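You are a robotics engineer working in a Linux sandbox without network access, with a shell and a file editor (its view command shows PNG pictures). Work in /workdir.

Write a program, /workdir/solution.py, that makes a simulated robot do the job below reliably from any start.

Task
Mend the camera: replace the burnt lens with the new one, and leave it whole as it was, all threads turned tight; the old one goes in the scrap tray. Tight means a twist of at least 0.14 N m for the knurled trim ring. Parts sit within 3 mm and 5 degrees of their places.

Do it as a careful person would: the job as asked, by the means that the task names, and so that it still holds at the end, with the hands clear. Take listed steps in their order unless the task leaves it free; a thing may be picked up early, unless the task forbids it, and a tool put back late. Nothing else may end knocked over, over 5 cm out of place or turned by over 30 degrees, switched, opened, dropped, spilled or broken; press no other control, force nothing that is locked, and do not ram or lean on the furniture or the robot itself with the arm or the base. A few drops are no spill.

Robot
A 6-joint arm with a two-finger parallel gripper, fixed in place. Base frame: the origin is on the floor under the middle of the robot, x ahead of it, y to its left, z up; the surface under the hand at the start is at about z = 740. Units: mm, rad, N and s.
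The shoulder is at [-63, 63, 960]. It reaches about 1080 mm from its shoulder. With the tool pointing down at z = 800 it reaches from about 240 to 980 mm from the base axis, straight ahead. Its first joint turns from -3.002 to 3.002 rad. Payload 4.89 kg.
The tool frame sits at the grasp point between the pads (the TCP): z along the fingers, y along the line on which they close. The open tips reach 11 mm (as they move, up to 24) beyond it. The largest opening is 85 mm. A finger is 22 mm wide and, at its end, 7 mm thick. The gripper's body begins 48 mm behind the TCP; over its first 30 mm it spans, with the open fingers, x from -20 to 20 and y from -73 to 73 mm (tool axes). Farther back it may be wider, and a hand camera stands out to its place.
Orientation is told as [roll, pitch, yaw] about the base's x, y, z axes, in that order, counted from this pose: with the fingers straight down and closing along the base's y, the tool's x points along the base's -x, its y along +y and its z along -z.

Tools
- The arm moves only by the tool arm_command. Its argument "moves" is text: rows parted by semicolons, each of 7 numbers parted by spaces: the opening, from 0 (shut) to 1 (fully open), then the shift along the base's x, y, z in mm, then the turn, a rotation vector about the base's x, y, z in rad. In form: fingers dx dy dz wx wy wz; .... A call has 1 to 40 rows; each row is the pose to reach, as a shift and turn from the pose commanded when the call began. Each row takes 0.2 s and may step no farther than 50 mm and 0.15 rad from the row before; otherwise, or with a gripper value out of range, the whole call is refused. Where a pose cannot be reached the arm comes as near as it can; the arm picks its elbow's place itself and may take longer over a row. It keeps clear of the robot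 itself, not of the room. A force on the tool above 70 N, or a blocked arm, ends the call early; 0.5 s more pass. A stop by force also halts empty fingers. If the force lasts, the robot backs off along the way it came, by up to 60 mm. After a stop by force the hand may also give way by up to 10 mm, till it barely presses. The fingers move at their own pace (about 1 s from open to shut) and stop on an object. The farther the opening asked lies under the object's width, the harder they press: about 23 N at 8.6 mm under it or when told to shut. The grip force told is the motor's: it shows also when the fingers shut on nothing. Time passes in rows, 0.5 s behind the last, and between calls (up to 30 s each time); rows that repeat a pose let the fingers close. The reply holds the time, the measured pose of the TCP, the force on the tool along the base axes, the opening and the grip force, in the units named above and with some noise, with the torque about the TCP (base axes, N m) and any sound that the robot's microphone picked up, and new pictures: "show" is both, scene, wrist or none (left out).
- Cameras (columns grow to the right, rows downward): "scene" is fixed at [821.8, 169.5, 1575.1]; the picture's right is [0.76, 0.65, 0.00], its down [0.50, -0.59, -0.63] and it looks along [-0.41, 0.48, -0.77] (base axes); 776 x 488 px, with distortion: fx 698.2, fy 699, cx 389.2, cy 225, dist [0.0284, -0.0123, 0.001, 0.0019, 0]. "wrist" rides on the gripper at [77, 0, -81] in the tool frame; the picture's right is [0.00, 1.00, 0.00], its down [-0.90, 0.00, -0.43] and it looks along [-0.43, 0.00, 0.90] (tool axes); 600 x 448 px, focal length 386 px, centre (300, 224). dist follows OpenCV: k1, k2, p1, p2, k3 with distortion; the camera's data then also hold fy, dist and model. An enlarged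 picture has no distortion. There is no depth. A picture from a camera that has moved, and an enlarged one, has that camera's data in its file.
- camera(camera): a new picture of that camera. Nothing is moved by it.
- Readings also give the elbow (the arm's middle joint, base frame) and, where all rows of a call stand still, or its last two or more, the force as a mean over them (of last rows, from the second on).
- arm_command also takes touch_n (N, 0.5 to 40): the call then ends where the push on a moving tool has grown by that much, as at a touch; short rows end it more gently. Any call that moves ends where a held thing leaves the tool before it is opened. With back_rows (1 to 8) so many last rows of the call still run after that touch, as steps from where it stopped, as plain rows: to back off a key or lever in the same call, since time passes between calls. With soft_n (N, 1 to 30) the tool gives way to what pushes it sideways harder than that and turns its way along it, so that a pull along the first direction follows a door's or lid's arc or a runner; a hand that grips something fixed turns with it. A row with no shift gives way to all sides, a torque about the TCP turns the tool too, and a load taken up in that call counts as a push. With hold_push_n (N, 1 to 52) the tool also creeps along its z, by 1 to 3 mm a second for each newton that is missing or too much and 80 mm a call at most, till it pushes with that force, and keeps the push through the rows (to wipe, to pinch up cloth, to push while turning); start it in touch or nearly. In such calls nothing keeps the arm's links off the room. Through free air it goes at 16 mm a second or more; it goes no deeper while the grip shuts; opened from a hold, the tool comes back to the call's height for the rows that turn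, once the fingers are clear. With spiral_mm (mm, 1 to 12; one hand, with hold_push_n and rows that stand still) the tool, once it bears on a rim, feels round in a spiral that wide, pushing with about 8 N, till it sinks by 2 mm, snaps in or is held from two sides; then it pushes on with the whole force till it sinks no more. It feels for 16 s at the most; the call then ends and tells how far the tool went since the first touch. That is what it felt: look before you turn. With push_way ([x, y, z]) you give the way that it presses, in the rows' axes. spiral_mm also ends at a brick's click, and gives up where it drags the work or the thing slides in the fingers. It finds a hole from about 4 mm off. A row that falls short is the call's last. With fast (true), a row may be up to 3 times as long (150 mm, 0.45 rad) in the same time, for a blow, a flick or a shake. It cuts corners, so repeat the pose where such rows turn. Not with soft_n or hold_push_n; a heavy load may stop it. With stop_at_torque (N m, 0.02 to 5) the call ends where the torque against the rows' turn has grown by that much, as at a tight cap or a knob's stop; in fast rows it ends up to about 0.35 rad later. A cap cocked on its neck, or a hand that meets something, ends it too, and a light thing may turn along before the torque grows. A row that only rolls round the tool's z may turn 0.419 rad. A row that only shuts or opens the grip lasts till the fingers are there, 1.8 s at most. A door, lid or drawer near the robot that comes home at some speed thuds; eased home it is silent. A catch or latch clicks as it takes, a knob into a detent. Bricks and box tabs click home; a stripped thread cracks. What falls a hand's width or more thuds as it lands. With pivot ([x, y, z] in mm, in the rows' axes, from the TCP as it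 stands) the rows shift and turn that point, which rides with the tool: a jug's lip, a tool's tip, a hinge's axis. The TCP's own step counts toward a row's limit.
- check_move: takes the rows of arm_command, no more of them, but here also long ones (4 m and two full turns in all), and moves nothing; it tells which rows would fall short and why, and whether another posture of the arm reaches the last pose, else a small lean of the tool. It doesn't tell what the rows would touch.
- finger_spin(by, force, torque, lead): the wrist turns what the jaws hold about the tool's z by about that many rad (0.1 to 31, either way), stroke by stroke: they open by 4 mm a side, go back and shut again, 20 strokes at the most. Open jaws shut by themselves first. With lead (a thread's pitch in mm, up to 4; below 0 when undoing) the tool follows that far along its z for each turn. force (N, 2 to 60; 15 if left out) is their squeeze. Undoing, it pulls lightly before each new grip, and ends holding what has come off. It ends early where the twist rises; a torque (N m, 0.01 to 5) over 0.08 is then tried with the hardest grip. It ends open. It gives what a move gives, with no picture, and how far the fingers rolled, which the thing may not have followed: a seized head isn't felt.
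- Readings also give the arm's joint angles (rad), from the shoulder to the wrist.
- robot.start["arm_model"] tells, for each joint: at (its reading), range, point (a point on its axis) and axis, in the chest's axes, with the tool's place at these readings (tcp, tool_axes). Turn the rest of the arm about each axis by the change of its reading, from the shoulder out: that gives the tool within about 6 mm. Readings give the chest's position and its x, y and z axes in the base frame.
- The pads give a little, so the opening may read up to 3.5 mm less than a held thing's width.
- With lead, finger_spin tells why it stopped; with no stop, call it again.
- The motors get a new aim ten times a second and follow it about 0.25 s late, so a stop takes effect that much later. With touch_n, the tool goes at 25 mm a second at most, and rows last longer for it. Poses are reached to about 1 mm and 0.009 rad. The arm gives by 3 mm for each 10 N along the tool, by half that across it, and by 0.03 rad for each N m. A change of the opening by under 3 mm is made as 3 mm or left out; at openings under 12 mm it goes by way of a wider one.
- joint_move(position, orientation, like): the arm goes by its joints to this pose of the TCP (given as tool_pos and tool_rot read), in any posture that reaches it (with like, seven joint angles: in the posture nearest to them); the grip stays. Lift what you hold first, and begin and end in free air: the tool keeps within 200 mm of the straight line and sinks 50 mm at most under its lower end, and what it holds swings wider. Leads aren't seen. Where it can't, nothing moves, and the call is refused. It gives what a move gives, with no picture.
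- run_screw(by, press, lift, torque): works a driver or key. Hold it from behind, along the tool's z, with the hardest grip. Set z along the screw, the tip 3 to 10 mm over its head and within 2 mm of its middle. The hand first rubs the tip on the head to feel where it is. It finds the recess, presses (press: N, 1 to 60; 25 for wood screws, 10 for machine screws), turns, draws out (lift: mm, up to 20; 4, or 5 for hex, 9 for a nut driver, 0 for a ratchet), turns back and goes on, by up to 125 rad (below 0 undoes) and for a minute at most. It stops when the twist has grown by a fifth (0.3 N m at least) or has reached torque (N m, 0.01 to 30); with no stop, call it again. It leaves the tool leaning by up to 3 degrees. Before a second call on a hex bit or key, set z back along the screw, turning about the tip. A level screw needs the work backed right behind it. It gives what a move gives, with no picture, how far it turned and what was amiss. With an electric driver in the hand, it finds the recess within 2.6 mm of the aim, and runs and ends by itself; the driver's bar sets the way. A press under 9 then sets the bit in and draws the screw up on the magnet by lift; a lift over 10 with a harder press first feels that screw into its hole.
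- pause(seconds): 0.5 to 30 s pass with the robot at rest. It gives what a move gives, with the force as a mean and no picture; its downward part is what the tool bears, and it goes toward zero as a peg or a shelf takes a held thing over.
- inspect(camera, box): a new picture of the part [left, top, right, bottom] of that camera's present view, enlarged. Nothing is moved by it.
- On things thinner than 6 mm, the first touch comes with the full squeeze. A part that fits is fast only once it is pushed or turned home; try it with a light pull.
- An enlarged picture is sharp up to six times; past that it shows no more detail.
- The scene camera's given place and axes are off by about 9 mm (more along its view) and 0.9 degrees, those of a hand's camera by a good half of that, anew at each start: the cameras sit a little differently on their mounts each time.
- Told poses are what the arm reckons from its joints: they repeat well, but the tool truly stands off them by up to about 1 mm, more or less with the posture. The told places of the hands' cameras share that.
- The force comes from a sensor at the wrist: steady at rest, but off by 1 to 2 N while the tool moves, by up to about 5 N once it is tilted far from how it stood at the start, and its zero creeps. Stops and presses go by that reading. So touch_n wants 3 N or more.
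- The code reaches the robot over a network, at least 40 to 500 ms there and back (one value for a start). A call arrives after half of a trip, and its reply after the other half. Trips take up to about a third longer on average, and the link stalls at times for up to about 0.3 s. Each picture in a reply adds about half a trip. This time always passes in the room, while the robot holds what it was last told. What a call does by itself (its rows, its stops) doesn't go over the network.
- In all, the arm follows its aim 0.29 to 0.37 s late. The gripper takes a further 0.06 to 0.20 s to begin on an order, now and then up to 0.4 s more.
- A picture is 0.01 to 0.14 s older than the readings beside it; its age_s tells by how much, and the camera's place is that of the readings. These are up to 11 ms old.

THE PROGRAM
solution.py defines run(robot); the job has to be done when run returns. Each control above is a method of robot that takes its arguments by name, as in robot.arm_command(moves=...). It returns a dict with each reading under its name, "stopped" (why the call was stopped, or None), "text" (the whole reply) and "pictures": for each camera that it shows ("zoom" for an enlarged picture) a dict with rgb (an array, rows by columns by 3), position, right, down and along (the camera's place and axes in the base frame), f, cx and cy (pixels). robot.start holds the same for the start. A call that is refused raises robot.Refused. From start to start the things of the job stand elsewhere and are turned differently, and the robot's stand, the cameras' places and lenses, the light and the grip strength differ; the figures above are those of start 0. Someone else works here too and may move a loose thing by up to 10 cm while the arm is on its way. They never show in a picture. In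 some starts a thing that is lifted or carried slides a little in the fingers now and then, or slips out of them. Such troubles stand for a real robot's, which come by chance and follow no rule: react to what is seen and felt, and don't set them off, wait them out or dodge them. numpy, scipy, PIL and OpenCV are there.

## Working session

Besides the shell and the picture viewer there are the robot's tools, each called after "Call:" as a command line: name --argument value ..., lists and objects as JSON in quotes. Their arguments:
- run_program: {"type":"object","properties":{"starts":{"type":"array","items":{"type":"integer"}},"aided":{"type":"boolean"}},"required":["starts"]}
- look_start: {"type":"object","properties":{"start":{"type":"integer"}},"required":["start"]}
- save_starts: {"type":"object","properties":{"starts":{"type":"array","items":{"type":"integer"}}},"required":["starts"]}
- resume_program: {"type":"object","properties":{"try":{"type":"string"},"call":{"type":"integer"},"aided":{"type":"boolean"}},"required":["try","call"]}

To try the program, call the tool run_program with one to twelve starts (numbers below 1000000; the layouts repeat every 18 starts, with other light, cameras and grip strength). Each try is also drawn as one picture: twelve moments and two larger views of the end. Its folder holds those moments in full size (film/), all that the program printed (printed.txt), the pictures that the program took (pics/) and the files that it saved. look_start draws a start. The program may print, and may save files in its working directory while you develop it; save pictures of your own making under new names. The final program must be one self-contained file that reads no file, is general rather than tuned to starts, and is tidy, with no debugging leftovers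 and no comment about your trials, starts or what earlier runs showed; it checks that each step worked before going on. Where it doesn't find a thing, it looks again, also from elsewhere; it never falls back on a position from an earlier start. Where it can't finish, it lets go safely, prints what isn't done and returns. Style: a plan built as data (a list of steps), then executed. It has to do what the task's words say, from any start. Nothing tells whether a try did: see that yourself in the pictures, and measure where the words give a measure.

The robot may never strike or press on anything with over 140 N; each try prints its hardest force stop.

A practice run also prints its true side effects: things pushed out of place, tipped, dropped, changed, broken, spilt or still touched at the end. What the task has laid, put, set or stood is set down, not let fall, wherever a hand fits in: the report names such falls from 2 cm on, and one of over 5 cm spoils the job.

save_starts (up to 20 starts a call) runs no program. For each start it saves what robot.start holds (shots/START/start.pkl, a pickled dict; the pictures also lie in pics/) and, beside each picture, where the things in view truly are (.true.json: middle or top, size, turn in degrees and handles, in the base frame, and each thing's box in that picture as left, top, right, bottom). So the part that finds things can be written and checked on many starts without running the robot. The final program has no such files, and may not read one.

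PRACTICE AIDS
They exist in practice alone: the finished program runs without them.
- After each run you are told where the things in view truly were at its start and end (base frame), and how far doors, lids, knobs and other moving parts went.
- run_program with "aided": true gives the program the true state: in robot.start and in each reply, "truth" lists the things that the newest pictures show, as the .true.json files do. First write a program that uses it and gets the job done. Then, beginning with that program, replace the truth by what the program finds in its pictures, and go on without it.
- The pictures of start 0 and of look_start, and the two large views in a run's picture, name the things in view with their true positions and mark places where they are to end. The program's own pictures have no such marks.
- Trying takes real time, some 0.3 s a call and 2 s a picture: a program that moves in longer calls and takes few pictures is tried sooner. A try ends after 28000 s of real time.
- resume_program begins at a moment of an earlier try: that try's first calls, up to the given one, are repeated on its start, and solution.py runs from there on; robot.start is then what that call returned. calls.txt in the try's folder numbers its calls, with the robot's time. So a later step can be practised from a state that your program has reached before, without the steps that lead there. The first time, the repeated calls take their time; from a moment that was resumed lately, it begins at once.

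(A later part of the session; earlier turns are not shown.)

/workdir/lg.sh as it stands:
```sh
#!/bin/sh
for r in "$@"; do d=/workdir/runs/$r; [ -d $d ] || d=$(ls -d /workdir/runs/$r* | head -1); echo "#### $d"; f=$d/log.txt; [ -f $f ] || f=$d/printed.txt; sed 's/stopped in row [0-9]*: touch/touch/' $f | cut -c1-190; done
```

Call:
run_program --starts '[42,43,44,45,46,47,48,49,50,51,52,53]' --aided true

```text
start 42: the program ran to its end; ended at 661 s after 308 calls; force stops 0; side effects: none; picture: runs/034_start42/film.png
truly, at the start (base frame, mm): new lens middle [487.0, 571.0, 752.0], turned -121.0 degrees; lamp ring middle [560.0, 660.0, 776.0], turned 0.0 degrees; clear dome middle [560.0, 660.0, 792.0], turned 0.0 degrees; knurled trim ring middle [560.0, 660.0, 774.0], turned 0.0 degrees; burnt lens middle [560.0, 660.0, 778.0], turned 0.0 degrees; wdc scrap top [390.0, 710.0, 744.0], turned 0.0 degrees; keypad board middle [210.0, 590.0, 764.0], turned 0.0 degrees
truly, at the end (base frame, mm): new lens middle [560.0, 660.0, 778.0], turned -180.0 degrees; lamp ring middle [560.0, 660.0, 776.0], turned 0.0 degrees; clear dome middle [560.0, 660.0, 792.0], turned -1.0 degrees; knurled trim ring middle [560.0, 660.0, 774.0], turned -1.0 degrees; burnt lens middle [391.0, 712.0, 756.0], turned 0.0 degrees; wdc scrap top [390.0, 710.0, 744.0], turned 0.0 degrees; scrap tray middle [390.0, 710.0, 753.0], turned 0.0 degrees; keypad board middle [210.0, 590.0, 764.0], turned 0.0 degrees; switch plate middle [210.0, 670.0, 756.0], turned 0.0 degrees; plate holder middle [210.0, 670.0, 747.0], turned 0.0 degrees; camera parts holder middle [745.0, 680.0, 743.0], turned 0.0 degrees; volume knob middle [210.0, 745.0, 753.0], turned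 0.0 degrees; leaflet middle [672.0, 922.0, 873.0], turned 2.0 degrees
! DROP lamp ring at [ -54. -175.   59.] call 186
Trouble: the part has slipped out of the fingers
! searched lamp ring 189 -> 194 <506.5 485.3 740.1 y-12 t0.0>  TRUE [506.0, 486.0] foot 740.0 yaw 3.0 tilt 0
! DROP trim ring at [  31. -127.   10.] call 269
Trouble: test drop
The camera is mended.

start 43: the program ran to its end; ended at 799 s after 416 calls; force stops 0; side effects: none; picture: runs/034_start43/film.png
truly, at the start (base frame, mm): new lens middle [500.0, 754.0, 752.0], turned 169.0 degrees; lamp ring middle [510.0, 660.0, 776.0], turned 0.0 degrees; clear dome middle [510.0, 660.0, 792.0], turned 0.0 degrees; knurled trim ring middle [510.0, 660.0, 774.0], turned 0.0 degrees; burnt lens middle [510.0, 660.0, 778.0], turned 0.0 degrees; wdc scrap top [340.0, 710.0, 744.0], turned 0.0 degrees; keypad board middle [160.0, 590.0, 764.0], turned 0.0 degrees; keypad case middle [-20.0, 650.0, 750.0], turned 0.0 degrees; switch plate middle [160.0, 670.0, 756.0], turned 0.0 degrees; plate holder middle [160.0, 670.0, 747.0], turned 0.0 degrees; volume knob middle [160.0, 745.0, 753.0], turned 0.0 degrees; scrap tray middle [340.0, 710.0, 753.0], turned 0.0 degrees; leaflet middle [-20.0, 949.0, 873.0], turned 0.0 degrees
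truly, at the end (base frame, mm): new lens middle [510.0, 660.0, 778.0], turned 180.0 degrees; lamp ring middle [510.0, 660.0, 776.0], turned 4.0 degrees; clear dome middle [510.0, 659.0, 792.0], turned -3.0 degrees; knurled trim ring middle [510.0, 660.0, 774.0], turned -2.0 degrees; burnt lens middle [340.0, 712.0, 756.0], turned 17.0 degrees; wdc scrap top [340.0, 710.0, 744.0], turned 0.0 degrees; scrap tray middle [340.0, 710.0, 753.0], turned 0.0 degrees; keypad board middle [160.0, 590.0, 764.0], turned 0.0 degrees; switch plate middle [160.0, 670.0, 756.0], turned 0.0 degrees; plate holder middle [160.0, 670.0, 747.0], turned 0.0 degrees; camera parts holder middle [695.0, 680.0, 743.0], turned 0.0 degrees; volume knob middle [160.0, 745.0, 753.0], turned 0.0 degrees; leaflet middle [553.0, 914.0, 873.0], turned 0.0 degrees
Trouble: the part has slipped out of the fingers
! searched burnt lens 124 -> 136 <431.5 696.8 739.4 y17 t0.0>  TRUE [433.0, 696.0] foot 740.0 yaw 107.0 tilt 0
! DROP new lens at [-10.  94.  15.] call 185
Trouble: the part has slipped out of the fingers
! searched new lens 188 -> 194 <498.8 754.6 739.3 y80 t0.0>  TRUE [500.0, 753.0] foot 740.0 yaw 170.0 tilt 0
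! DROP dome at [-24. -27.  59.] call 255
Trouble: the part has slipped out of the fingers
! searched dome 258 -> 267 <446.5 595.1 744.4 y-0 t3.7>  TRUE [446.0, 592.0] foot 738.0 yaw -5.0 tilt 9
The camera is mended.

start 44: the program ran to its end; ended at 615 s after 315 calls; force stops 0; side effects: none; picture: runs/034_start44/film.png
truly, at the start (base frame, mm): new lens middle [493.0, 746.0, 752.0], turned -95.0 degrees; lamp ring middle [610.0, 660.0, 776.0], turned 0.0 degrees; clear dome middle [610.0, 660.0, 792.0], turned 0.0 degrees; knurled trim ring middle [610.0, 660.0, 774.0], turned 0.0 degrees; burnt lens middle [610.0, 660.0, 778.0], turned 0.0 degrees; wdc scrap top [463.0, 513.0, 744.0], turned 170.0 degrees; scrap tray middle [463.0, 513.0, 753.0], turned 170.0 degrees; keypad board middle [260.0, 590.0, 764.0], turned 0.0 degrees; switch plate middle [260.0, 670.0, 756.0], turned 0.0 degrees; plate holder middle [260.0, 670.0, 747.0], turned 0.0 degrees; volume knob middle [260.0, 745.0, 753.0], turned 0.0 degrees; keypad case middle [80.0, 650.0, 750.0], turned 0.0 degrees
truly, at the end (base frame, mm): new lens middle [610.0, 660.0, 778.0], turned -90.0 degrees; lamp ring middle [611.0, 661.0, 776.0], turned 29.0 degrees; clear dome middle [455.0, 637.0, 759.0], turned -141.0 degrees; knurled trim ring middle [623.0, 534.0, 747.0], turned 0.0 degrees; burnt lens middle [462.0, 513.0, 756.0], turned 0.0 degrees; wdc scrap top [463.0, 513.0, 744.0], turned 170.0 degrees; scrap tray middle [463.0, 513.0, 753.0], turned 170.0 degrees; keypad board middle [260.0, 590.0, 764.0], turned 0.0 degrees; switch plate middle [260.0, 670.0, 756.0], turned 0.0 degrees; plate holder middle [260.0, 670.0, 747.0], turned 0.0 degrees;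 camera parts holder middle [795.0, 680.0, 743.0], turned 0.0 degrees; leaflet middle [600.0, 933.0, 873.0], turned 1.0 degrees
! DROP lamp ring at [  90. -181.   59.] call 204
Trouble: the part has slipped out of the fingers
! searched lamp ring 207 -> 212 <701.6 480.5 740.9 y3 t0.0>  TRUE [701.0, 481.0] foot 740.0 yaw 18.0 tilt 0
! DROP dome at [-0. -0. 58.] call 262
Trouble: the part has slipped out of the fingers
! searched dome 265 -> 294 <614.8 543.3 783.8 y0 t176.6>  TRUE [455.0, 637.0] foot 728.0 yaw -141.0 tilt 159
Trouble: the dome has fallen over
Trouble: the dome has fallen over
Trouble: the dome has fallen over
Trouble: the dome has fallen over
Trouble: the dome has fallen over
Not done: put the dome back; put the trim ring back; turn the trim ring tight; see that the burnt lens is still in the tray; take the hand away

start 45: the program ran to its end; ended at 776 s after 330 calls; force stops 0; side effects: none; picture: runs/034_start45/film.png
truly, at the start (base frame, mm): new lens middle [597.0, 494.0, 752.0], turned 146.0 degrees; lamp ring middle [610.0, 660.0, 776.0], turned 0.0 degrees; clear dome middle [610.0, 660.0, 792.0], turned 0.0 degrees; knurled trim ring middle [610.0, 660.0, 774.0], turned 0.0 degrees; burnt lens middle [610.0, 660.0, 778.0], turned 0.0 degrees; wdc scrap top [435.0, 580.0, 744.0], turned 71.0 degrees; keypad case middle [80.0, 650.0, 750.0], turned 0.0 degrees; switch plate middle [260.0, 670.0, 756.0], turned 0.0 degrees; keypad board middle [260.0, 590.0, 764.0], turned 0.0 degrees; plate holder middle [260.0, 670.0, 747.0], turned 0.0 degrees; volume knob middle [260.0, 745.0, 753.0], turned 0.0 degrees; leaflet middle [80.0, 949.0, 873.0], turned 0.0 degrees
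truly, at the end (base frame, mm): new lens middle [610.0, 660.0, 778.0], turned 90.0 degrees; lamp ring middle [610.0, 660.0, 776.0], turned 0.0 degrees; clear dome middle [610.0, 660.0, 792.0], turned 1.0 degrees; knurled trim ring middle [610.0, 660.0, 774.0], turned 143.0 degrees; burnt lens middle [434.0, 580.0, 756.0], turned 0.0 degrees; wdc scrap top [435.0, 580.0, 744.0], turned 71.0 degrees; scrap tray middle [435.0, 580.0, 753.0], turned 71.0 degrees; switch plate middle [260.0, 670.0, 756.0], turned 0.0 degrees; plate holder middle [260.0, 670.0, 747.0], turned 0.0 degrees; volume knob middle [260.0, 745.0, 753.0], turned 0.0 degrees; camera parts holder middle [795.0, 680.0, 743.0], turned 0.0 degrees; leaflet middle [717.0, 926.0, 873.0], turned 0.0 degrees
! DROP trim ring at [-1.  0. 44.] call 52
Trouble: the part has slipped out of the fingers
! searched trim ring 55 -> 60 <610.1 659.3 770.1 y144 t0.2>  TRUE [610.0, 660.0] foot 770.0 yaw 140.0 tilt 0
! DROP burnt lens at [ 1. -0. 48.] call 140
Trouble: the part has slipped out of the fingers
! searched burnt lens 143 -> 147 <610.7 660.3 766.0 y0 t0.0>  TRUE [610.0, 660.0] foot 766.0 yaw 0.0 tilt 0
The camera is mended.

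start 46: the program ran to its end; ended at 1163 s after 726 calls; force stops 0; side effects: none; picture: runs/034_start46/film.png
truly, at the start (base frame, mm): new lens middle [564.0, 591.0, 752.0], turned 56.0 degrees; lamp ring middle [610.0, 660.0, 776.0], turned 0.0 degrees; clear dome middle [610.0, 660.0, 792.0], turned 0.0 degrees; knurled trim ring middle [610.0, 660.0, 774.0], turned 0.0 degrees; burnt lens middle [610.0, 660.0, 778.0], turned 0.0 degrees; wdc scrap top [444.0, 588.0, 744.0], turned -91.0 degrees; keypad board middle [260.0, 590.0, 764.0], turned 0.0 degrees; scrap tray middle [444.0, 588.0, 753.0], turned -91.0 degrees
truly, at the end (base frame, mm): new lens middle [610.0, 660.0, 778.0], turned 0.0 degrees; lamp ring middle [610.0, 660.0, 776.0], turned 0.0 degrees; clear dome middle [644.0, 532.0, 760.0], turned -9.0 degrees; knurled trim ring middle [644.0, 532.0, 749.0], turned 36.0 degrees; burnt lens middle [444.0, 588.0, 756.0], turned 0.0 degrees; wdc scrap top [444.0, 588.0, 744.0], turned -91.0 degrees; scrap tray middle [444.0, 588.0, 753.0], turned -91.0 degrees; keypad board middle [260.0, 590.0, 764.0], turned 0.0 degrees; switch plate middle [260.0, 670.0, 756.0], turned 0.0 degrees; plate holder middle [260.0, 670.0, 747.0], turned 0.0 degrees; volume knob middle [260.0, 745.0, 753.0], turned 0.0 degrees; camera parts holder middle [795.0, 680.0, 743.0], turned 0.0 degrees; leaflet middle [656.0, 925.0, 873.0], turned 1.0 degrees
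! DROP trim ring at [  29. -123.   82.] call 58
Trouble: the part has slipped out of the fingers
! searched trim ring 61 -> 72 <588.4 569.5 744.2 y12 t6.6>  TRUE [589.0, 570.0] foot 739.0 yaw 115.0 tilt 174
! DROP dome at [-124.   78.   59.] call 259
Trouble: the part has slipped out of the fingers
! searched dome 262 -> 267 <477.9 740.0 740.2 y30 t0.0>  TRUE [478.0, 740.0] foot 740.0 yaw 29.0 tilt 0
Trouble: the trim ring does not sit right
! searched trim ring 517 -> 522 <610.8 660.1 774.4 y-68 t0.3>  TRUE [610.0, 661.0] foot 774.0 yaw 36.0 tilt 180
Trouble: the trim ring does not sit right
! searched trim ring 526 -> 530 <610.6 660.4 774.4 y-68 t1.8>  TRUE [610.0, 661.0] foot 774.0 yaw 36.0 tilt 180
Trouble: the trim ring does not sit right
Trouble: the trim ring does not go in
! searched dome 673 -> 683 <616.9 666.6 747.6 y0 t5.3>  TRUE [644.0, 532.0] foot 740.0 yaw -9.0 tilt 0
! searched dome 687 -> 718 <628.5 546.1 799.8 y18 t154.0>  TRUE [644.0, 532.0] foot 740.0 yaw -9.0 tilt 0
Trouble: the dome has fallen over
Trouble: the dome has fallen over
Not done: put the trim ring back; turn the trim ring tight; see that the burnt lens is still in the tray; take the hand away

start 47: the program ran to its end; ended at 704 s after 381 calls; force stops 0; side effects: none; picture: runs/034_start47/film.png
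truly, at the start (base frame, mm): new lens middle [404.0, 533.0, 752.0], turned -22.0 degrees; lamp ring middle [560.0, 660.0, 776.0], turned 0.0 degrees; clear dome middle [560.0, 660.0, 792.0], turned 0.0 degrees; knurled trim ring middle [560.0, 660.0, 774.0], turned 0.0 degrees; burnt lens middle [560.0, 660.0, 778.0], turned 0.0 degrees; wdc scrap top [390.0, 710.0, 744.0], turned 0.0 degrees; keypad case middle [30.0, 650.0, 750.0], turned 0.0 degrees; keypad board middle [210.0, 590.0, 764.0], turned 0.0 degrees; switch plate middle [210.0, 670.0, 756.0], turned 0.0 degrees; plate holder middle [210.0, 670.0, 747.0], turned 0.0 degrees; volume knob middle [210.0, 745.0, 753.0], turned 0.0 degrees
truly, at the end (base frame, mm): new lens middle [561.0, 660.0, 778.0], turned 0.0 degrees; lamp ring middle [561.0, 659.0, 776.0], turned -1.0 degrees; clear dome middle [560.0, 660.0, 792.0], turned 17.0 degrees; knurled trim ring middle [560.0, 660.0, 774.0], turned -1.0 degrees; burnt lens middle [390.0, 710.0, 756.0], turned 0.0 degrees; wdc scrap top [390.0, 710.0, 744.0], turned 0.0 degrees; scrap tray middle [390.0, 710.0, 753.0], turned 0.0 degrees; keypad board middle [210.0, 590.0, 764.0], turned 0.0 degrees; switch plate middle [210.0, 670.0, 756.0], turned 0.0 degrees; plate holder middle [210.0, 670.0, 747.0], turned 0.0 degrees; camera parts holder middle [745.0, 680.0, 743.0], turned 0.0 degrees; leaflet middle [654.0, 917.0, 873.0], turned 0.0 degrees
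! searched lamp ring 178 -> 184 <502.0 485.2 740.4 y-9 t0.0>  TRUE [502.0, 484.0] foot 740.0 yaw 6.0 tilt 0
! DROP dome at [  65. -120.   59.] call 286
Trouble: the part has slipped out of the fingers
! searched dome 289 -> 304 <797.5 533.0 740.2 y-0 t0.0>  TRUE [798.0, 532.0] foot 740.0 yaw 17.0 tilt 0
! DROP trim ring at [   3. -127.    8.] call 344
Trouble: test drop
The camera is mended.

start 48: the program ran to its end; ended at 231 s after 119 calls; force stops 0; side effects: none; picture: runs/034_start48/film.png
truly, at the start (base frame, mm): new lens middle [448.0, 565.0, 752.0], turned -166.0 degrees; lamp ring middle [610.0, 660.0, 776.0], turned 0.0 degrees; clear dome middle [610.0, 660.0, 792.0], turned 0.0 degrees; knurled trim ring middle [610.0, 660.0, 774.0], turned 0.0 degrees; burnt lens middle [610.0, 660.0, 778.0], turned 0.0 degrees; wdc scrap top [440.0, 710.0, 744.0], turned 0.0 degrees
truly, at the end (base frame, mm): new lens middle [448.0, 565.0, 752.0], turned -166.0 degrees; lamp ring middle [610.0, 660.0, 776.0], turned 0.0 degrees; clear dome middle [542.0, 553.0, 759.0], turned -79.0 degrees; knurled trim ring middle [607.0, 534.0, 747.0], turned 0.0 degrees; burnt lens middle [610.0, 660.0, 778.0], turned 0.0 degrees; wdc scrap top [440.0, 710.0, 744.0], turned 0.0 degrees; scrap tray middle [440.0, 710.0, 753.0], turned 0.0 degrees; keypad board middle [260.0, 590.0, 764.0], turned 0.0 degrees; switch plate middle [260.0, 670.0, 756.0], turned 0.0 degrees; plate holder middle [260.0, 670.0, 747.0], turned 0.0 degrees; volume knob middle [260.0, 745.0, 753.0], turned 0.0 degrees; camera parts holder middle [795.0, 680.0, 743.0], turned 0.0 degrees; leaflet middle [597.0, 937.0, 873.0], turned -4.0 degrees
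! DROP dome at [-39. -65.  59.] call 78
Trouble: the part has slipped out of the fingers
! searched dome 81 -> 108 <596.2 533.7 785.1 y0 t177.8>  TRUE [542.0, 553.0] foot 728.0 yaw -79.0 tilt 159
Trouble: the dome has fallen over
Trouble: the dome has fallen over
Trouble: the dome has fallen over
Trouble: the dome has fallen over
Trouble: the dome has fallen over
Not done: lay the dome aside; lay the lamp ring aside; put the burnt lens in the scrap tray; measure the empty socket; put the new lens in; put the lamp ring back; put the dome back; put the trim ring back; turn the trim ring tight; see that the burnt lens is still in the tray; take the hand away

start 49: the program ran to its end; ended at 626 s after 313 calls; force stops 0; side effects: none; picture: runs/034_start49/film.png
truly, at the start (base frame, mm): new lens middle [478.0, 511.0, 752.0], turned -144.0 degrees; lamp ring middle [610.0, 660.0, 776.0], turned 0.0 degrees; clear dome middle [610.0, 660.0, 792.0], turned 0.0 degrees; knurled trim ring middle [610.0, 660.0, 774.0], turned 0.0 degrees; burnt lens middle [610.0, 660.0, 778.0], turned 0.0 degrees; wdc scrap top [443.0, 630.0, 744.0], turned 88.0 degrees
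truly, at the end (base frame, mm): new lens middle [610.0, 660.0, 778.0], turned -180.0 degrees; lamp ring middle [611.0, 661.0, 776.0], turned 0.0 degrees; clear dome middle [610.0, 660.0, 792.0], turned 0.0 degrees; knurled trim ring middle [610.0, 660.0, 774.0], turned 0.0 degrees; burnt lens middle [443.0, 630.0, 756.0], turned 15.0 degrees; wdc scrap top [443.0, 630.0, 744.0], turned 88.0 degrees; scrap tray middle [443.0, 630.0, 753.0], turned 88.0 degrees; keypad board middle [260.0, 590.0, 764.0], turned 0.0 degrees; switch plate middle [260.0, 670.0, 756.0], turned 0.0 degrees; plate holder middle [260.0, 670.0, 747.0], turned 0.0 degrees; volume knob middle [260.0, 745.0, 753.0], turned 0.0 degrees; camera parts holder middle [795.0, 680.0, 743.0], turned 0.0 degrees; leaflet middle [701.0, 927.0, 873.0], turned -2.0 degrees
! DROP lamp ring at [-0.  0. 46.] call 99
Trouble: the part has slipped out of the fingers
! searched lamp ring 102 -> 106 <610.0 660.8 772.1 y-13 t0.0>  TRUE [610.0, 660.0] foot 772.0 yaw 2.0 tilt 0
! DROP new lens at [-131. -150.   48.] call 176
Trouble: the part has slipped out of the fingers
! searched new lens 179 -> 185 <478.0 511.1 739.8 y38 t0.0>  TRUE [478.0, 511.0] foot 740.0 yaw -142.0 tilt 0
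The camera is mended.

start 50: the program ran to its end; ended at 611 s after 300 calls; force stops 0; side effects: none; picture: runs/034_start50/film.png
truly, at the start (base frame, mm): new lens middle [456.0, 645.0, 752.0], turned -51.0 degrees; lamp ring middle [560.0, 760.0, 776.0], turned 0.0 degrees; clear dome middle [560.0, 760.0, 792.0], turned 0.0 degrees; knurled trim ring middle [560.0, 760.0, 774.0], turned 0.0 degrees; burnt lens middle [560.0, 760.0, 778.0], turned 0.0 degrees; wdc scrap top [390.0, 810.0, 744.0], turned 0.0 degrees
truly, at the end (base frame, mm): new lens middle [560.0, 760.0, 778.0], turned -90.0 degrees; lamp ring middle [560.0, 761.0, 776.0], turned -30.0 degrees; clear dome middle [560.0, 760.0, 792.0], turned 0.0 degrees; knurled trim ring middle [560.0, 760.0, 774.0], turned -1.0 degrees; burnt lens middle [389.0, 812.0, 756.0], turned 0.0 degrees; wdc scrap top [390.0, 810.0, 744.0], turned 0.0 degrees; scrap tray middle [390.0, 810.0, 753.0], turned 0.0 degrees; keypad board middle [210.0, 690.0, 764.0], turned 0.0 degrees; switch plate middle [210.0, 770.0, 756.0], turned 0.0 degrees; plate holder middle [210.0, 770.0, 747.0], turned 0.0 degrees; camera parts holder middle [745.0, 780.0, 743.0], turned 0.0 degrees; leaflet middle [475.0, 1032.0, 873.0], turned 5.0 degrees
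! DROP lamp ring at [-110.  -45.   60.] call 100
Trouble: the part has slipped out of the fingers
! searched lamp ring 103 -> 108 <526.4 695.9 740.3 y-24 t0.0>  TRUE [527.0, 695.0] foot 740.0 yaw -39.0 tilt 0
! DROP new lens at [-104. -115.   10.] call 176
Trouble: test drop
The camera is mended.

start 51: the program ran to its end; ended at 636 s after 321 calls; force stops 0; side effects: none; picture: runs/034_start51/film.png
truly, at the start (base frame, mm): new lens middle [517.0, 519.0, 752.0], turned 6.0 degrees; lamp ring middle [610.0, 660.0, 776.0], turned 0.0 degrees; clear dome middle [610.0, 660.0, 792.0], turned 0.0 degrees; knurled trim ring middle [610.0, 660.0, 774.0], turned 0.0 degrees; burnt lens middle [610.0, 660.0, 778.0], turned 0.0 degrees; wdc scrap top [468.0, 677.0, 744.0], turned -88.0 degrees; keypad board middle [260.0, 590.0, 764.0], turned 0.0 degrees; switch plate middle [260.0, 670.0, 756.0], turned 0.0 degrees; plate holder middle [260.0, 670.0, 747.0], turned 0.0 degrees
truly, at the end (base frame, mm): new lens middle [610.0, 660.0, 778.0], turned 0.0 degrees; lamp ring middle [610.0, 660.0, 776.0], turned 0.0 degrees; clear dome middle [611.0, 660.0, 792.0], turned -1.0 degrees; knurled trim ring middle [610.0, 660.0, 774.0], turned -1.0 degrees; burnt lens middle [468.0, 677.0, 756.0], turned 0.0 degrees; wdc scrap top [468.0, 677.0, 744.0], turned -88.0 degrees; scrap tray middle [468.0, 677.0, 753.0], turned -88.0 degrees; switch plate middle [260.0, 670.0, 756.0], turned 0.0 degrees; plate holder middle [260.0, 670.0, 747.0], turned 0.0 degrees; volume knob middle [260.0, 745.0, 753.0], turned 0.0 degrees; camera parts holder middle [795.0, 680.0, 743.0], turned 0.0 degrees
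! DROP lamp ring at [-111.  -74.   60.] call 187
Trouble: the part has slipped out of the fingers
! searched lamp ring 190 -> 195 <454.3 553.0 740.6 y34 t0.0>  TRUE [454.0, 553.0] foot 740.0 yaw 19.0 tilt 0
! DROP trim ring at [   3. -127.   85.] call 267
Trouble: the part has slipped out of the fingers
! searched trim ring 270 -> 275 <610.2 536.4 740.7 y4 t0.0>  TRUE [610.0, 536.0] foot 740.0 yaw 0.0 tilt 0
The camera is mended.

start 52: the program ran to its end; ended at 780 s after 406 calls; force stops 0; side effects: none; picture: runs/034_start52/film.png
truly, at the start (base frame, mm): new lens middle [728.0, 528.0, 752.0], turned -138.0 degrees; lamp ring middle [660.0, 660.0, 776.0], turned 0.0 degrees; clear dome middle [660.0, 660.0, 792.0], turned 0.0 degrees; knurled trim ring middle [660.0, 660.0, 774.0], turned 0.0 degrees; burnt lens middle [660.0, 660.0, 778.0], turned 0.0 degrees; wdc scrap top [503.0, 694.0, 744.0], turned -62.0 degrees; keypad board middle [310.0, 590.0, 764.0], turned 0.0 degrees; switch plate middle [310.0, 670.0, 756.0], turned 0.0 degrees; plate holder middle [310.0, 670.0, 747.0], turned 0.0 degrees; volume knob middle [310.0, 745.0, 753.0], turned 0.0 degrees; keypad case middle [130.0, 650.0, 750.0], turned 0.0 degrees; scrap tray middle [503.0, 694.0, 753.0], turned -62.0 degrees
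truly, at the end (base frame, mm): new lens middle [660.0, 659.0, 778.0], turned 180.0 degrees; lamp ring middle [660.0, 660.0, 776.0], turned -1.0 degrees; clear dome middle [661.0, 660.0, 792.0], turned -11.0 degrees; knurled trim ring middle [660.0, 660.0, 774.0], turned -1.0 degrees; burnt lens middle [506.0, 696.0, 756.0], turned 0.0 degrees; wdc scrap top [503.0, 694.0, 744.0], turned -62.0 degrees; scrap tray middle [503.0, 694.0, 753.0], turned -62.0 degrees; keypad board middle [310.0, 590.0, 764.0], turned 0.0 degrees; switch plate middle [310.0, 670.0, 756.0], turned 0.0 degrees; plate holder middle [310.0, 670.0, 747.0], turned 0.0 degrees; volume knob middle [310.0, 745.0, 753.0], turned 0.0 degrees; camera parts holder middle [845.0, 680.0, 743.0], turned 0.0 degrees; leaflet middle [662.0, 934.0, 873.0], turned 1.0 degrees
! DROP dome at [-0.  0. 45.] call 73
Trouble: the part has slipped out of the fingers
Trouble: the part has slipped out of the fingers
Trouble: stopped in row 2: the held thing left the tool; the commanded pose is now the measured one
Trouble: the part has slipped out of the fingers
! searched dome 92 -> 98 <502.9 532.8 739.3 y0 t0.0>  TRUE [503.0, 533.0] foot 740.0 yaw -11.0 tilt 0
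! DROP trim ring at [ -34. -125.   56.] call 350
Trouble: the part has slipped out of the fingers
! searched trim ring 353 -> 358 <626.5 534.6 739.7 y13 t0.0>  TRUE [627.0, 535.0] foot 740.0 yaw 8.0 tilt 0
The camera is mended.

start 53: the program ran to its end; ended at 312 s after 163 calls; force stops 0; side effects: none; picture: runs/034_start53/film.png
truly, at the start (base frame, mm): new lens middle [353.0, 602.0, 752.0], turned -106.0 degrees; lamp ring middle [510.0, 660.0, 776.0], turned 0.0 degrees; clear dome middle [510.0, 660.0, 792.0], turned 0.0 degrees; knurled trim ring middle [510.0, 660.0, 774.0], turned 0.0 degrees; burnt lens middle [510.0, 660.0, 778.0], turned 0.0 degrees; wdc scrap top [340.0, 710.0, 744.0], turned 0.0 degrees; keypad board middle [160.0, 590.0, 764.0], turned 0.0 degrees
truly, at the end (base frame, mm): new lens middle [353.0, 602.0, 752.0], turned -106.0 degrees; lamp ring middle [603.0, 504.0, 744.0], turned 0.0 degrees; clear dome middle [414.0, 531.0, 760.0], turned -1.0 degrees; knurled trim ring middle [515.0, 535.0, 747.0], turned -3.0 degrees; burnt lens middle [441.0, 662.0, 754.0], turned 71.0 degrees; wdc scrap top [340.0, 710.0, 744.0], turned 0.0 degrees; scrap tray middle [340.0, 710.0, 753.0], turned 0.0 degrees; keypad board middle [160.0, 590.0, 764.0], turned 0.0 degrees; switch plate middle [160.0, 670.0, 756.0], turned 0.0 degrees; plate holder middle [160.0, 670.0, 747.0], turned 0.0 degrees; camera parts holder middle [695.0, 680.0, 743.0], turned 0.0 degrees; volume knob middle [160.0, 745.0, 753.0], turned 0.0 degrees; leaflet middle [531.0, 939.0, 873.0], turned -1.0 degrees
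Trouble: the part has slipped out of the fingers
! searched burnt lens 129 -> 152 <511.8 660.4 763.6 y31 t106.4>  TRUE [441.0, 662.0] foot 739.0 yaw 71.0 tilt 106
Trouble: the burnt lens has fallen over
Trouble: the burnt lens has fallen over
Trouble: the burnt lens has fallen over
Trouble: the burnt lens has fallen over
Trouble: the burnt lens has fallen over
Not done: put the burnt lens in the scrap tray; measure the empty socket; put the new lens in; put the lamp ring back; put the dome back; put the trim ring back; turn the trim ring tight; see that the burnt lens is still in the tray; take the hand away
```

```bash
cd /workdir && for s in 43 53; do ./lg.sh 034_start$s | sed -n '/== put the burnt/,/== measure/p' | cut -c1-200 | head -42; done; ./lg.sh 034_start52 | sed -n '/== lay the dome/,/== lay the lamp/p' | cut -c1-200
```

```text
== put the burnt lens in the scrap tray @106 t=245 cpu=18
   check_mounted@110 burnt lens <509.0 660.8 765.3 y-0 t0.0> q [0.75, 0.73]  TRUE [510.0, 660.0] foot 766.0 yaw 0.0 tilt 0
   grip@118 burnt lens [0.38 0.24 33.37] pitch 0.0 roll 0.1 q [0.81, 0.81] gap 14.0 <508.9 660.7 775.2 y0 t0.0>  TRUE [510.0, 660.0] foot 776.0 yaw 0.0 tilt 0
   stop@121 stopped in row 7: the held thing left the tool [388.7, 677.4, 851.7] [0.0, -0.2, -0.3] 0.0
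Trouble: the part has slipped out of the fingers
   stock@121 burnt lens [388.7 677.4 851.7] 0.0
   examine@129 burnt lens None q [0.86]  TRUE [433.0, 696.0] foot 740.0 yaw 107.0 tilt 0
   examine@130 burnt lens None q [0.35, 0.38]  TRUE [433.0, 696.0] foot 740.0 yaw 107.0 tilt 0
   examine@131 burnt lens None q [0.29, 0.49]  TRUE [433.0, 696.0] foot 740.0 yaw 107.0 tilt 0
   examine@135 burnt lens None q [0.85]  TRUE [433.0, 696.0] foot 740.0 yaw 107.0 tilt 0
   examine@136 burnt lens <431.5 696.8 739.4 y17 t0.0> q [0.87]  TRUE [433.0, 696.0] foot 740.0 yaw 107.0 tilt 0
! searched burnt lens 124 -> 136 <431.5 696.8 739.4 y17 t0.0>  TRUE [433.0, 696.0] foot 740.0 yaw 107.0 tilt 0
== put the burnt lens in the scrap tray @136 t=284 cpu=24
   examine@140 burnt lens <431.7 696.2 739.3 y17 t0.0> q [0.86]  TRUE [433.0, 696.0] foot 740.0 yaw 107.0 tilt 0
   grip@146 burnt lens [-0.23 -0.27 31.89] pitch 0.3 roll 0.1 q [0.67, 0.81] gap 14.0 <431.7 696.2 755.4 y17 t0.3>  TRUE [433.0, 695.0] foot 755.0 yaw 107.0 tilt 0
   examine@150 scrap tray <338.2 712.4 739.5 y-0 t0.0> q [0.62]  TRUE [340.0, 710.0] foot 0 yaw 0.0 tilt None
   grip@152 burnt lens [-0.06 0.50 31.89] pitch 0.3 roll 0.1 q [0.81, 0.82] gap 14.0 <337.9 712.8 787.8 y-73 t0.7>  TRUE [339.0, 712.0] foot 787.0 yaw 17.0 tilt 0
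   stop@155 touch [338.5, 712.2, 776.2] [-0.1, 0.3, 1.0] 14.0
   release@155 burnt lens [-170.5   52.     4.9]
   examine@158 burnt lens <338.2 712.7 743.4 y-73 t0.3> q [0.5, 0.89]  TRUE [340.0, 712.0] foot 744.0 yaw 17.0 tilt 0
   examine@163 scrap tray <338.3 710.5 739.5 y-0 t0.1> q [0.74]  TRUE [340.0, 710.0] foot 0 yaw 0.0 tilt None
   examine@164 burnt lens <337.9 712.6 743.9 y-73 t0.2> q [0.59, 0.91]  TRUE [340.0, 712.0] foot 744.0 yaw 17.0 tilt 0
== measure the empty socket @164 t=331 cpu=28
== put the burnt lens in the scrap tray @111 t=242 cpu=17
   check_mounted@115 burnt lens <509.8 661.1 766.1 y-1 t0.0> q [0.72, 0.7]  TRUE [510.0, 660.0] foot 766.0 yaw 0.0 tilt 0
   grip@123 burnt lens [0.71 -0.32 32.73] pitch -0.0 roll 0.1 q [0.83, 0.83] gap 13.9 <510.0 660.6 776.2 y-1 t0.0>  TRUE [510.0, 660.0] foot 776.0 yaw 0.0 tilt 0
   stop@126 stopped in row 7: the held thing left the tool [389.1, 678.0, 852.6] [-0.3, -0.3, -0.5] 0.0
Trouble: the part has slipped out of the fingers
   stock@126 burnt lens [389.1 678.  852.6] 0.0
   examine@134 burnt lens None q [0.92]  TRUE [441.0, 662.0] foot 739.0 yaw 71.0 tilt 106
   examine@135 burnt lens None q [0.24, 0.46]  TRUE [441.0, 662.0] foot 739.0 yaw 71.0 tilt 106
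   examine@136 burnt lens None q [0.32, 0.38]  TRUE [441.0, 662.0] foot 739.0 yaw 71.0 tilt 106
   examine@140 burnt lens None q [0.88]  TRUE [441.0, 662.0] foot 739.0 yaw 71.0 tilt 106
   examine@141 burnt lens None q [0.44, 0.49]  TRUE [441.0, 662.0] foot 739.0 yaw 71.0 tilt 106
   examine@142 burnt lens None q [0.34, 0.41]  TRUE [441.0, 662.0] foot 739.0 yaw 71.0 tilt 106
   examine@146 burnt lens None q [0.91]  TRUE [441.0, 662.0] foot 739.0 yaw 71.0 tilt 106
   examine@147 burnt lens None q [0.41, 0.53]  TRUE [441.0, 662.0] foot 739.0 yaw 71.0 tilt 106
   examine@148 burnt lens None q [0.35, 0.46]  TRUE [441.0, 662.0] foot 739.0 yaw 71.0 tilt 106
   examine@152 burnt lens <511.8 660.4 763.6 y31 t106.4> q [0.6]  TRUE [441.0, 662.0] foot 739.0 yaw 71.0 tilt 106
! searched burnt lens 129 -> 152 <511.8 660.4 763.6 y31 t106.4>  TRUE [441.0, 662.0] foot 739.0 yaw 71.0 tilt 106
== put the burnt lens in the scrap tray @152 t=292 cpu=37
Trouble: the burnt lens has fallen over
   stock@153 None [388.6 677.4 910.8] 30.4
== put the burnt lens in the scrap tray @154 t=302 cpu=37
Trouble: the burnt lens has fallen over
   stock@155 None [388.6 677.3 910.8] 30.4
== put the burnt lens in the scrap tray @156 t=304 cpu=37
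Trouble: the burnt lens has fallen over
   stock@157 None [388.6 677.3 910.8] 30.4
== put the burnt lens in the scrap tray @158 t=306 cpu=37
Trouble: the burnt lens has fallen over
   stock@159 None [388.6 677.3 910.8] 30.4
== put the burnt lens in the scrap tray @160 t=309 cpu=37
Trouble: the burnt lens has fallen over
Not done: put the burnt lens in the scrap tray; measure the empty socket; put the new lens in; put the lamp ring back; put the dome back; put the trim ring back; turn the trim ring tight; se
== lay the dome aside @63 t=168 cpu=18
   check_mounted@67 dome <660.3 659.8 771.3 y0 t0.0> q [0.86, 0.83]  TRUE [660.0, 660.0] foot 772.0 yaw 0.0 tilt 0
   stop@73 stopped in row 2: the held thing left the tool [660.2, 659.9, 813.2] [-0.1, -0.2, 0.1] 43.9
! DROP dome at [-0.  0. 45.] call 73
Trouble: the part has slipped out of the fingers
   stock@73 dome [660.2 659.9 813.2] 43.9
== lay the dome aside @74 t=189 cpu=18
   grip@76 dome [4.69 0.24 29.33] pitch 28.9 roll 0.7 q [0.09, 0.45] gap 44.5 <656.5 656.9 783.9 y0 t28.8>  TRUE [659.0, 660.0] foot 772.0 yaw -9.0 tilt 0
   spot@80 [528.1, 542.8, 739.32]
   grip@81 dome [4.39 0.58 36.23] pitch -4.0 roll -0.1 q [0.43, 0.7] gap 44.5 <524.2 539.9 803.8 y0 t4.1>  TRUE [527.0, 543.0] foot 799.0 yaw -9.0 tilt 0
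   stop@83 touch [529.9, 544.0, 781.5] [-0.2, 0.3, 2.0] 43.5
Trouble: the part has slipped out of the fingers
   stock@83 dome [529.9 544.  781.5] 43.5
   stop@84 stopped in row 2: the held thing left the tool [529.9, 543.9, 781.3] [-0.3, 0.3, 1.2] 44.5
Trouble: stopped in row 2: the held thing left the tool; the commanded pose is now the measured one
   stock@84 dome [529.9 543.9 781.3] 44.5
== lay the dome aside @85 t=204 cpu=18
   grip@87 dome [5.81 0.51 35.87] pitch -7.5 roll -0.0 q [0.4, 0.67] gap 44.5 <527.1 542.0 754.4 y0 t3.6>  TRUE [530.0, 545.0] foot 749.0 yaw -9.0 tilt 0
Trouble: the part has slipped out of the fingers
   stock@89 dome [529.4 543.9 813.3] 43.9
   examine@97 dome None q [0.15, 0.17]  TRUE [503.0, 533.0] foot 740.0 yaw -11.0 tilt 0
   examine@98 dome <502.9 532.8 739.3 y0 t0.0> q [0.79]  TRUE [503.0, 533.0] foot 740.0 yaw -11.0 tilt 0
! searched dome 92 -> 98 <502.9 532.8 739.3 y0 t0.0>  TRUE [503.0, 533.0] foot 740.0 yaw -11.0 tilt 0
== lay the dome aside @98 t=215 cpu=19
   examine@102 dome <502.7 532.9 739.2 y0 t0.0> q [0.73]  TRUE [503.0, 533.0] foot 740.0 yaw -11.0 tilt 0
   grip@108 dome [0.29 0.39 28.15] pitch 0.0 roll 0.0 q [0.65, 0.76] gap 45.2 <502.4 533.0 753.8 y0 t0.0>  TRUE [503.0, 534.0] foot 755.0 yaw -11.0 tilt 0
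   spot@112 [528.1, 542.8, 739.32]
   grip@113 dome [0.18 0.26 28.15] pitch 0.0 roll 0.0 q [0.68, 0.71] gap 45.2 <527.8 543.2 774.4 y0 t0.0>  TRUE [528.0, 544.0] foot 775.0 yaw -11.0 tilt 0
   stop@116 touch [528.8, 542.4, 767.3] [0.0, -0.4, 0.7] 45.2
   release@116 dome [-131.6 -117.3   -0.2]
   examine@119 dome <528.7 543.0 739.3 y0 t0.0> q [0.75]  TRUE [529.0, 543.0] foot 740.0 yaw -11.0 tilt 0
== lay the lamp ring aside @119 t=246 cpu=20
```

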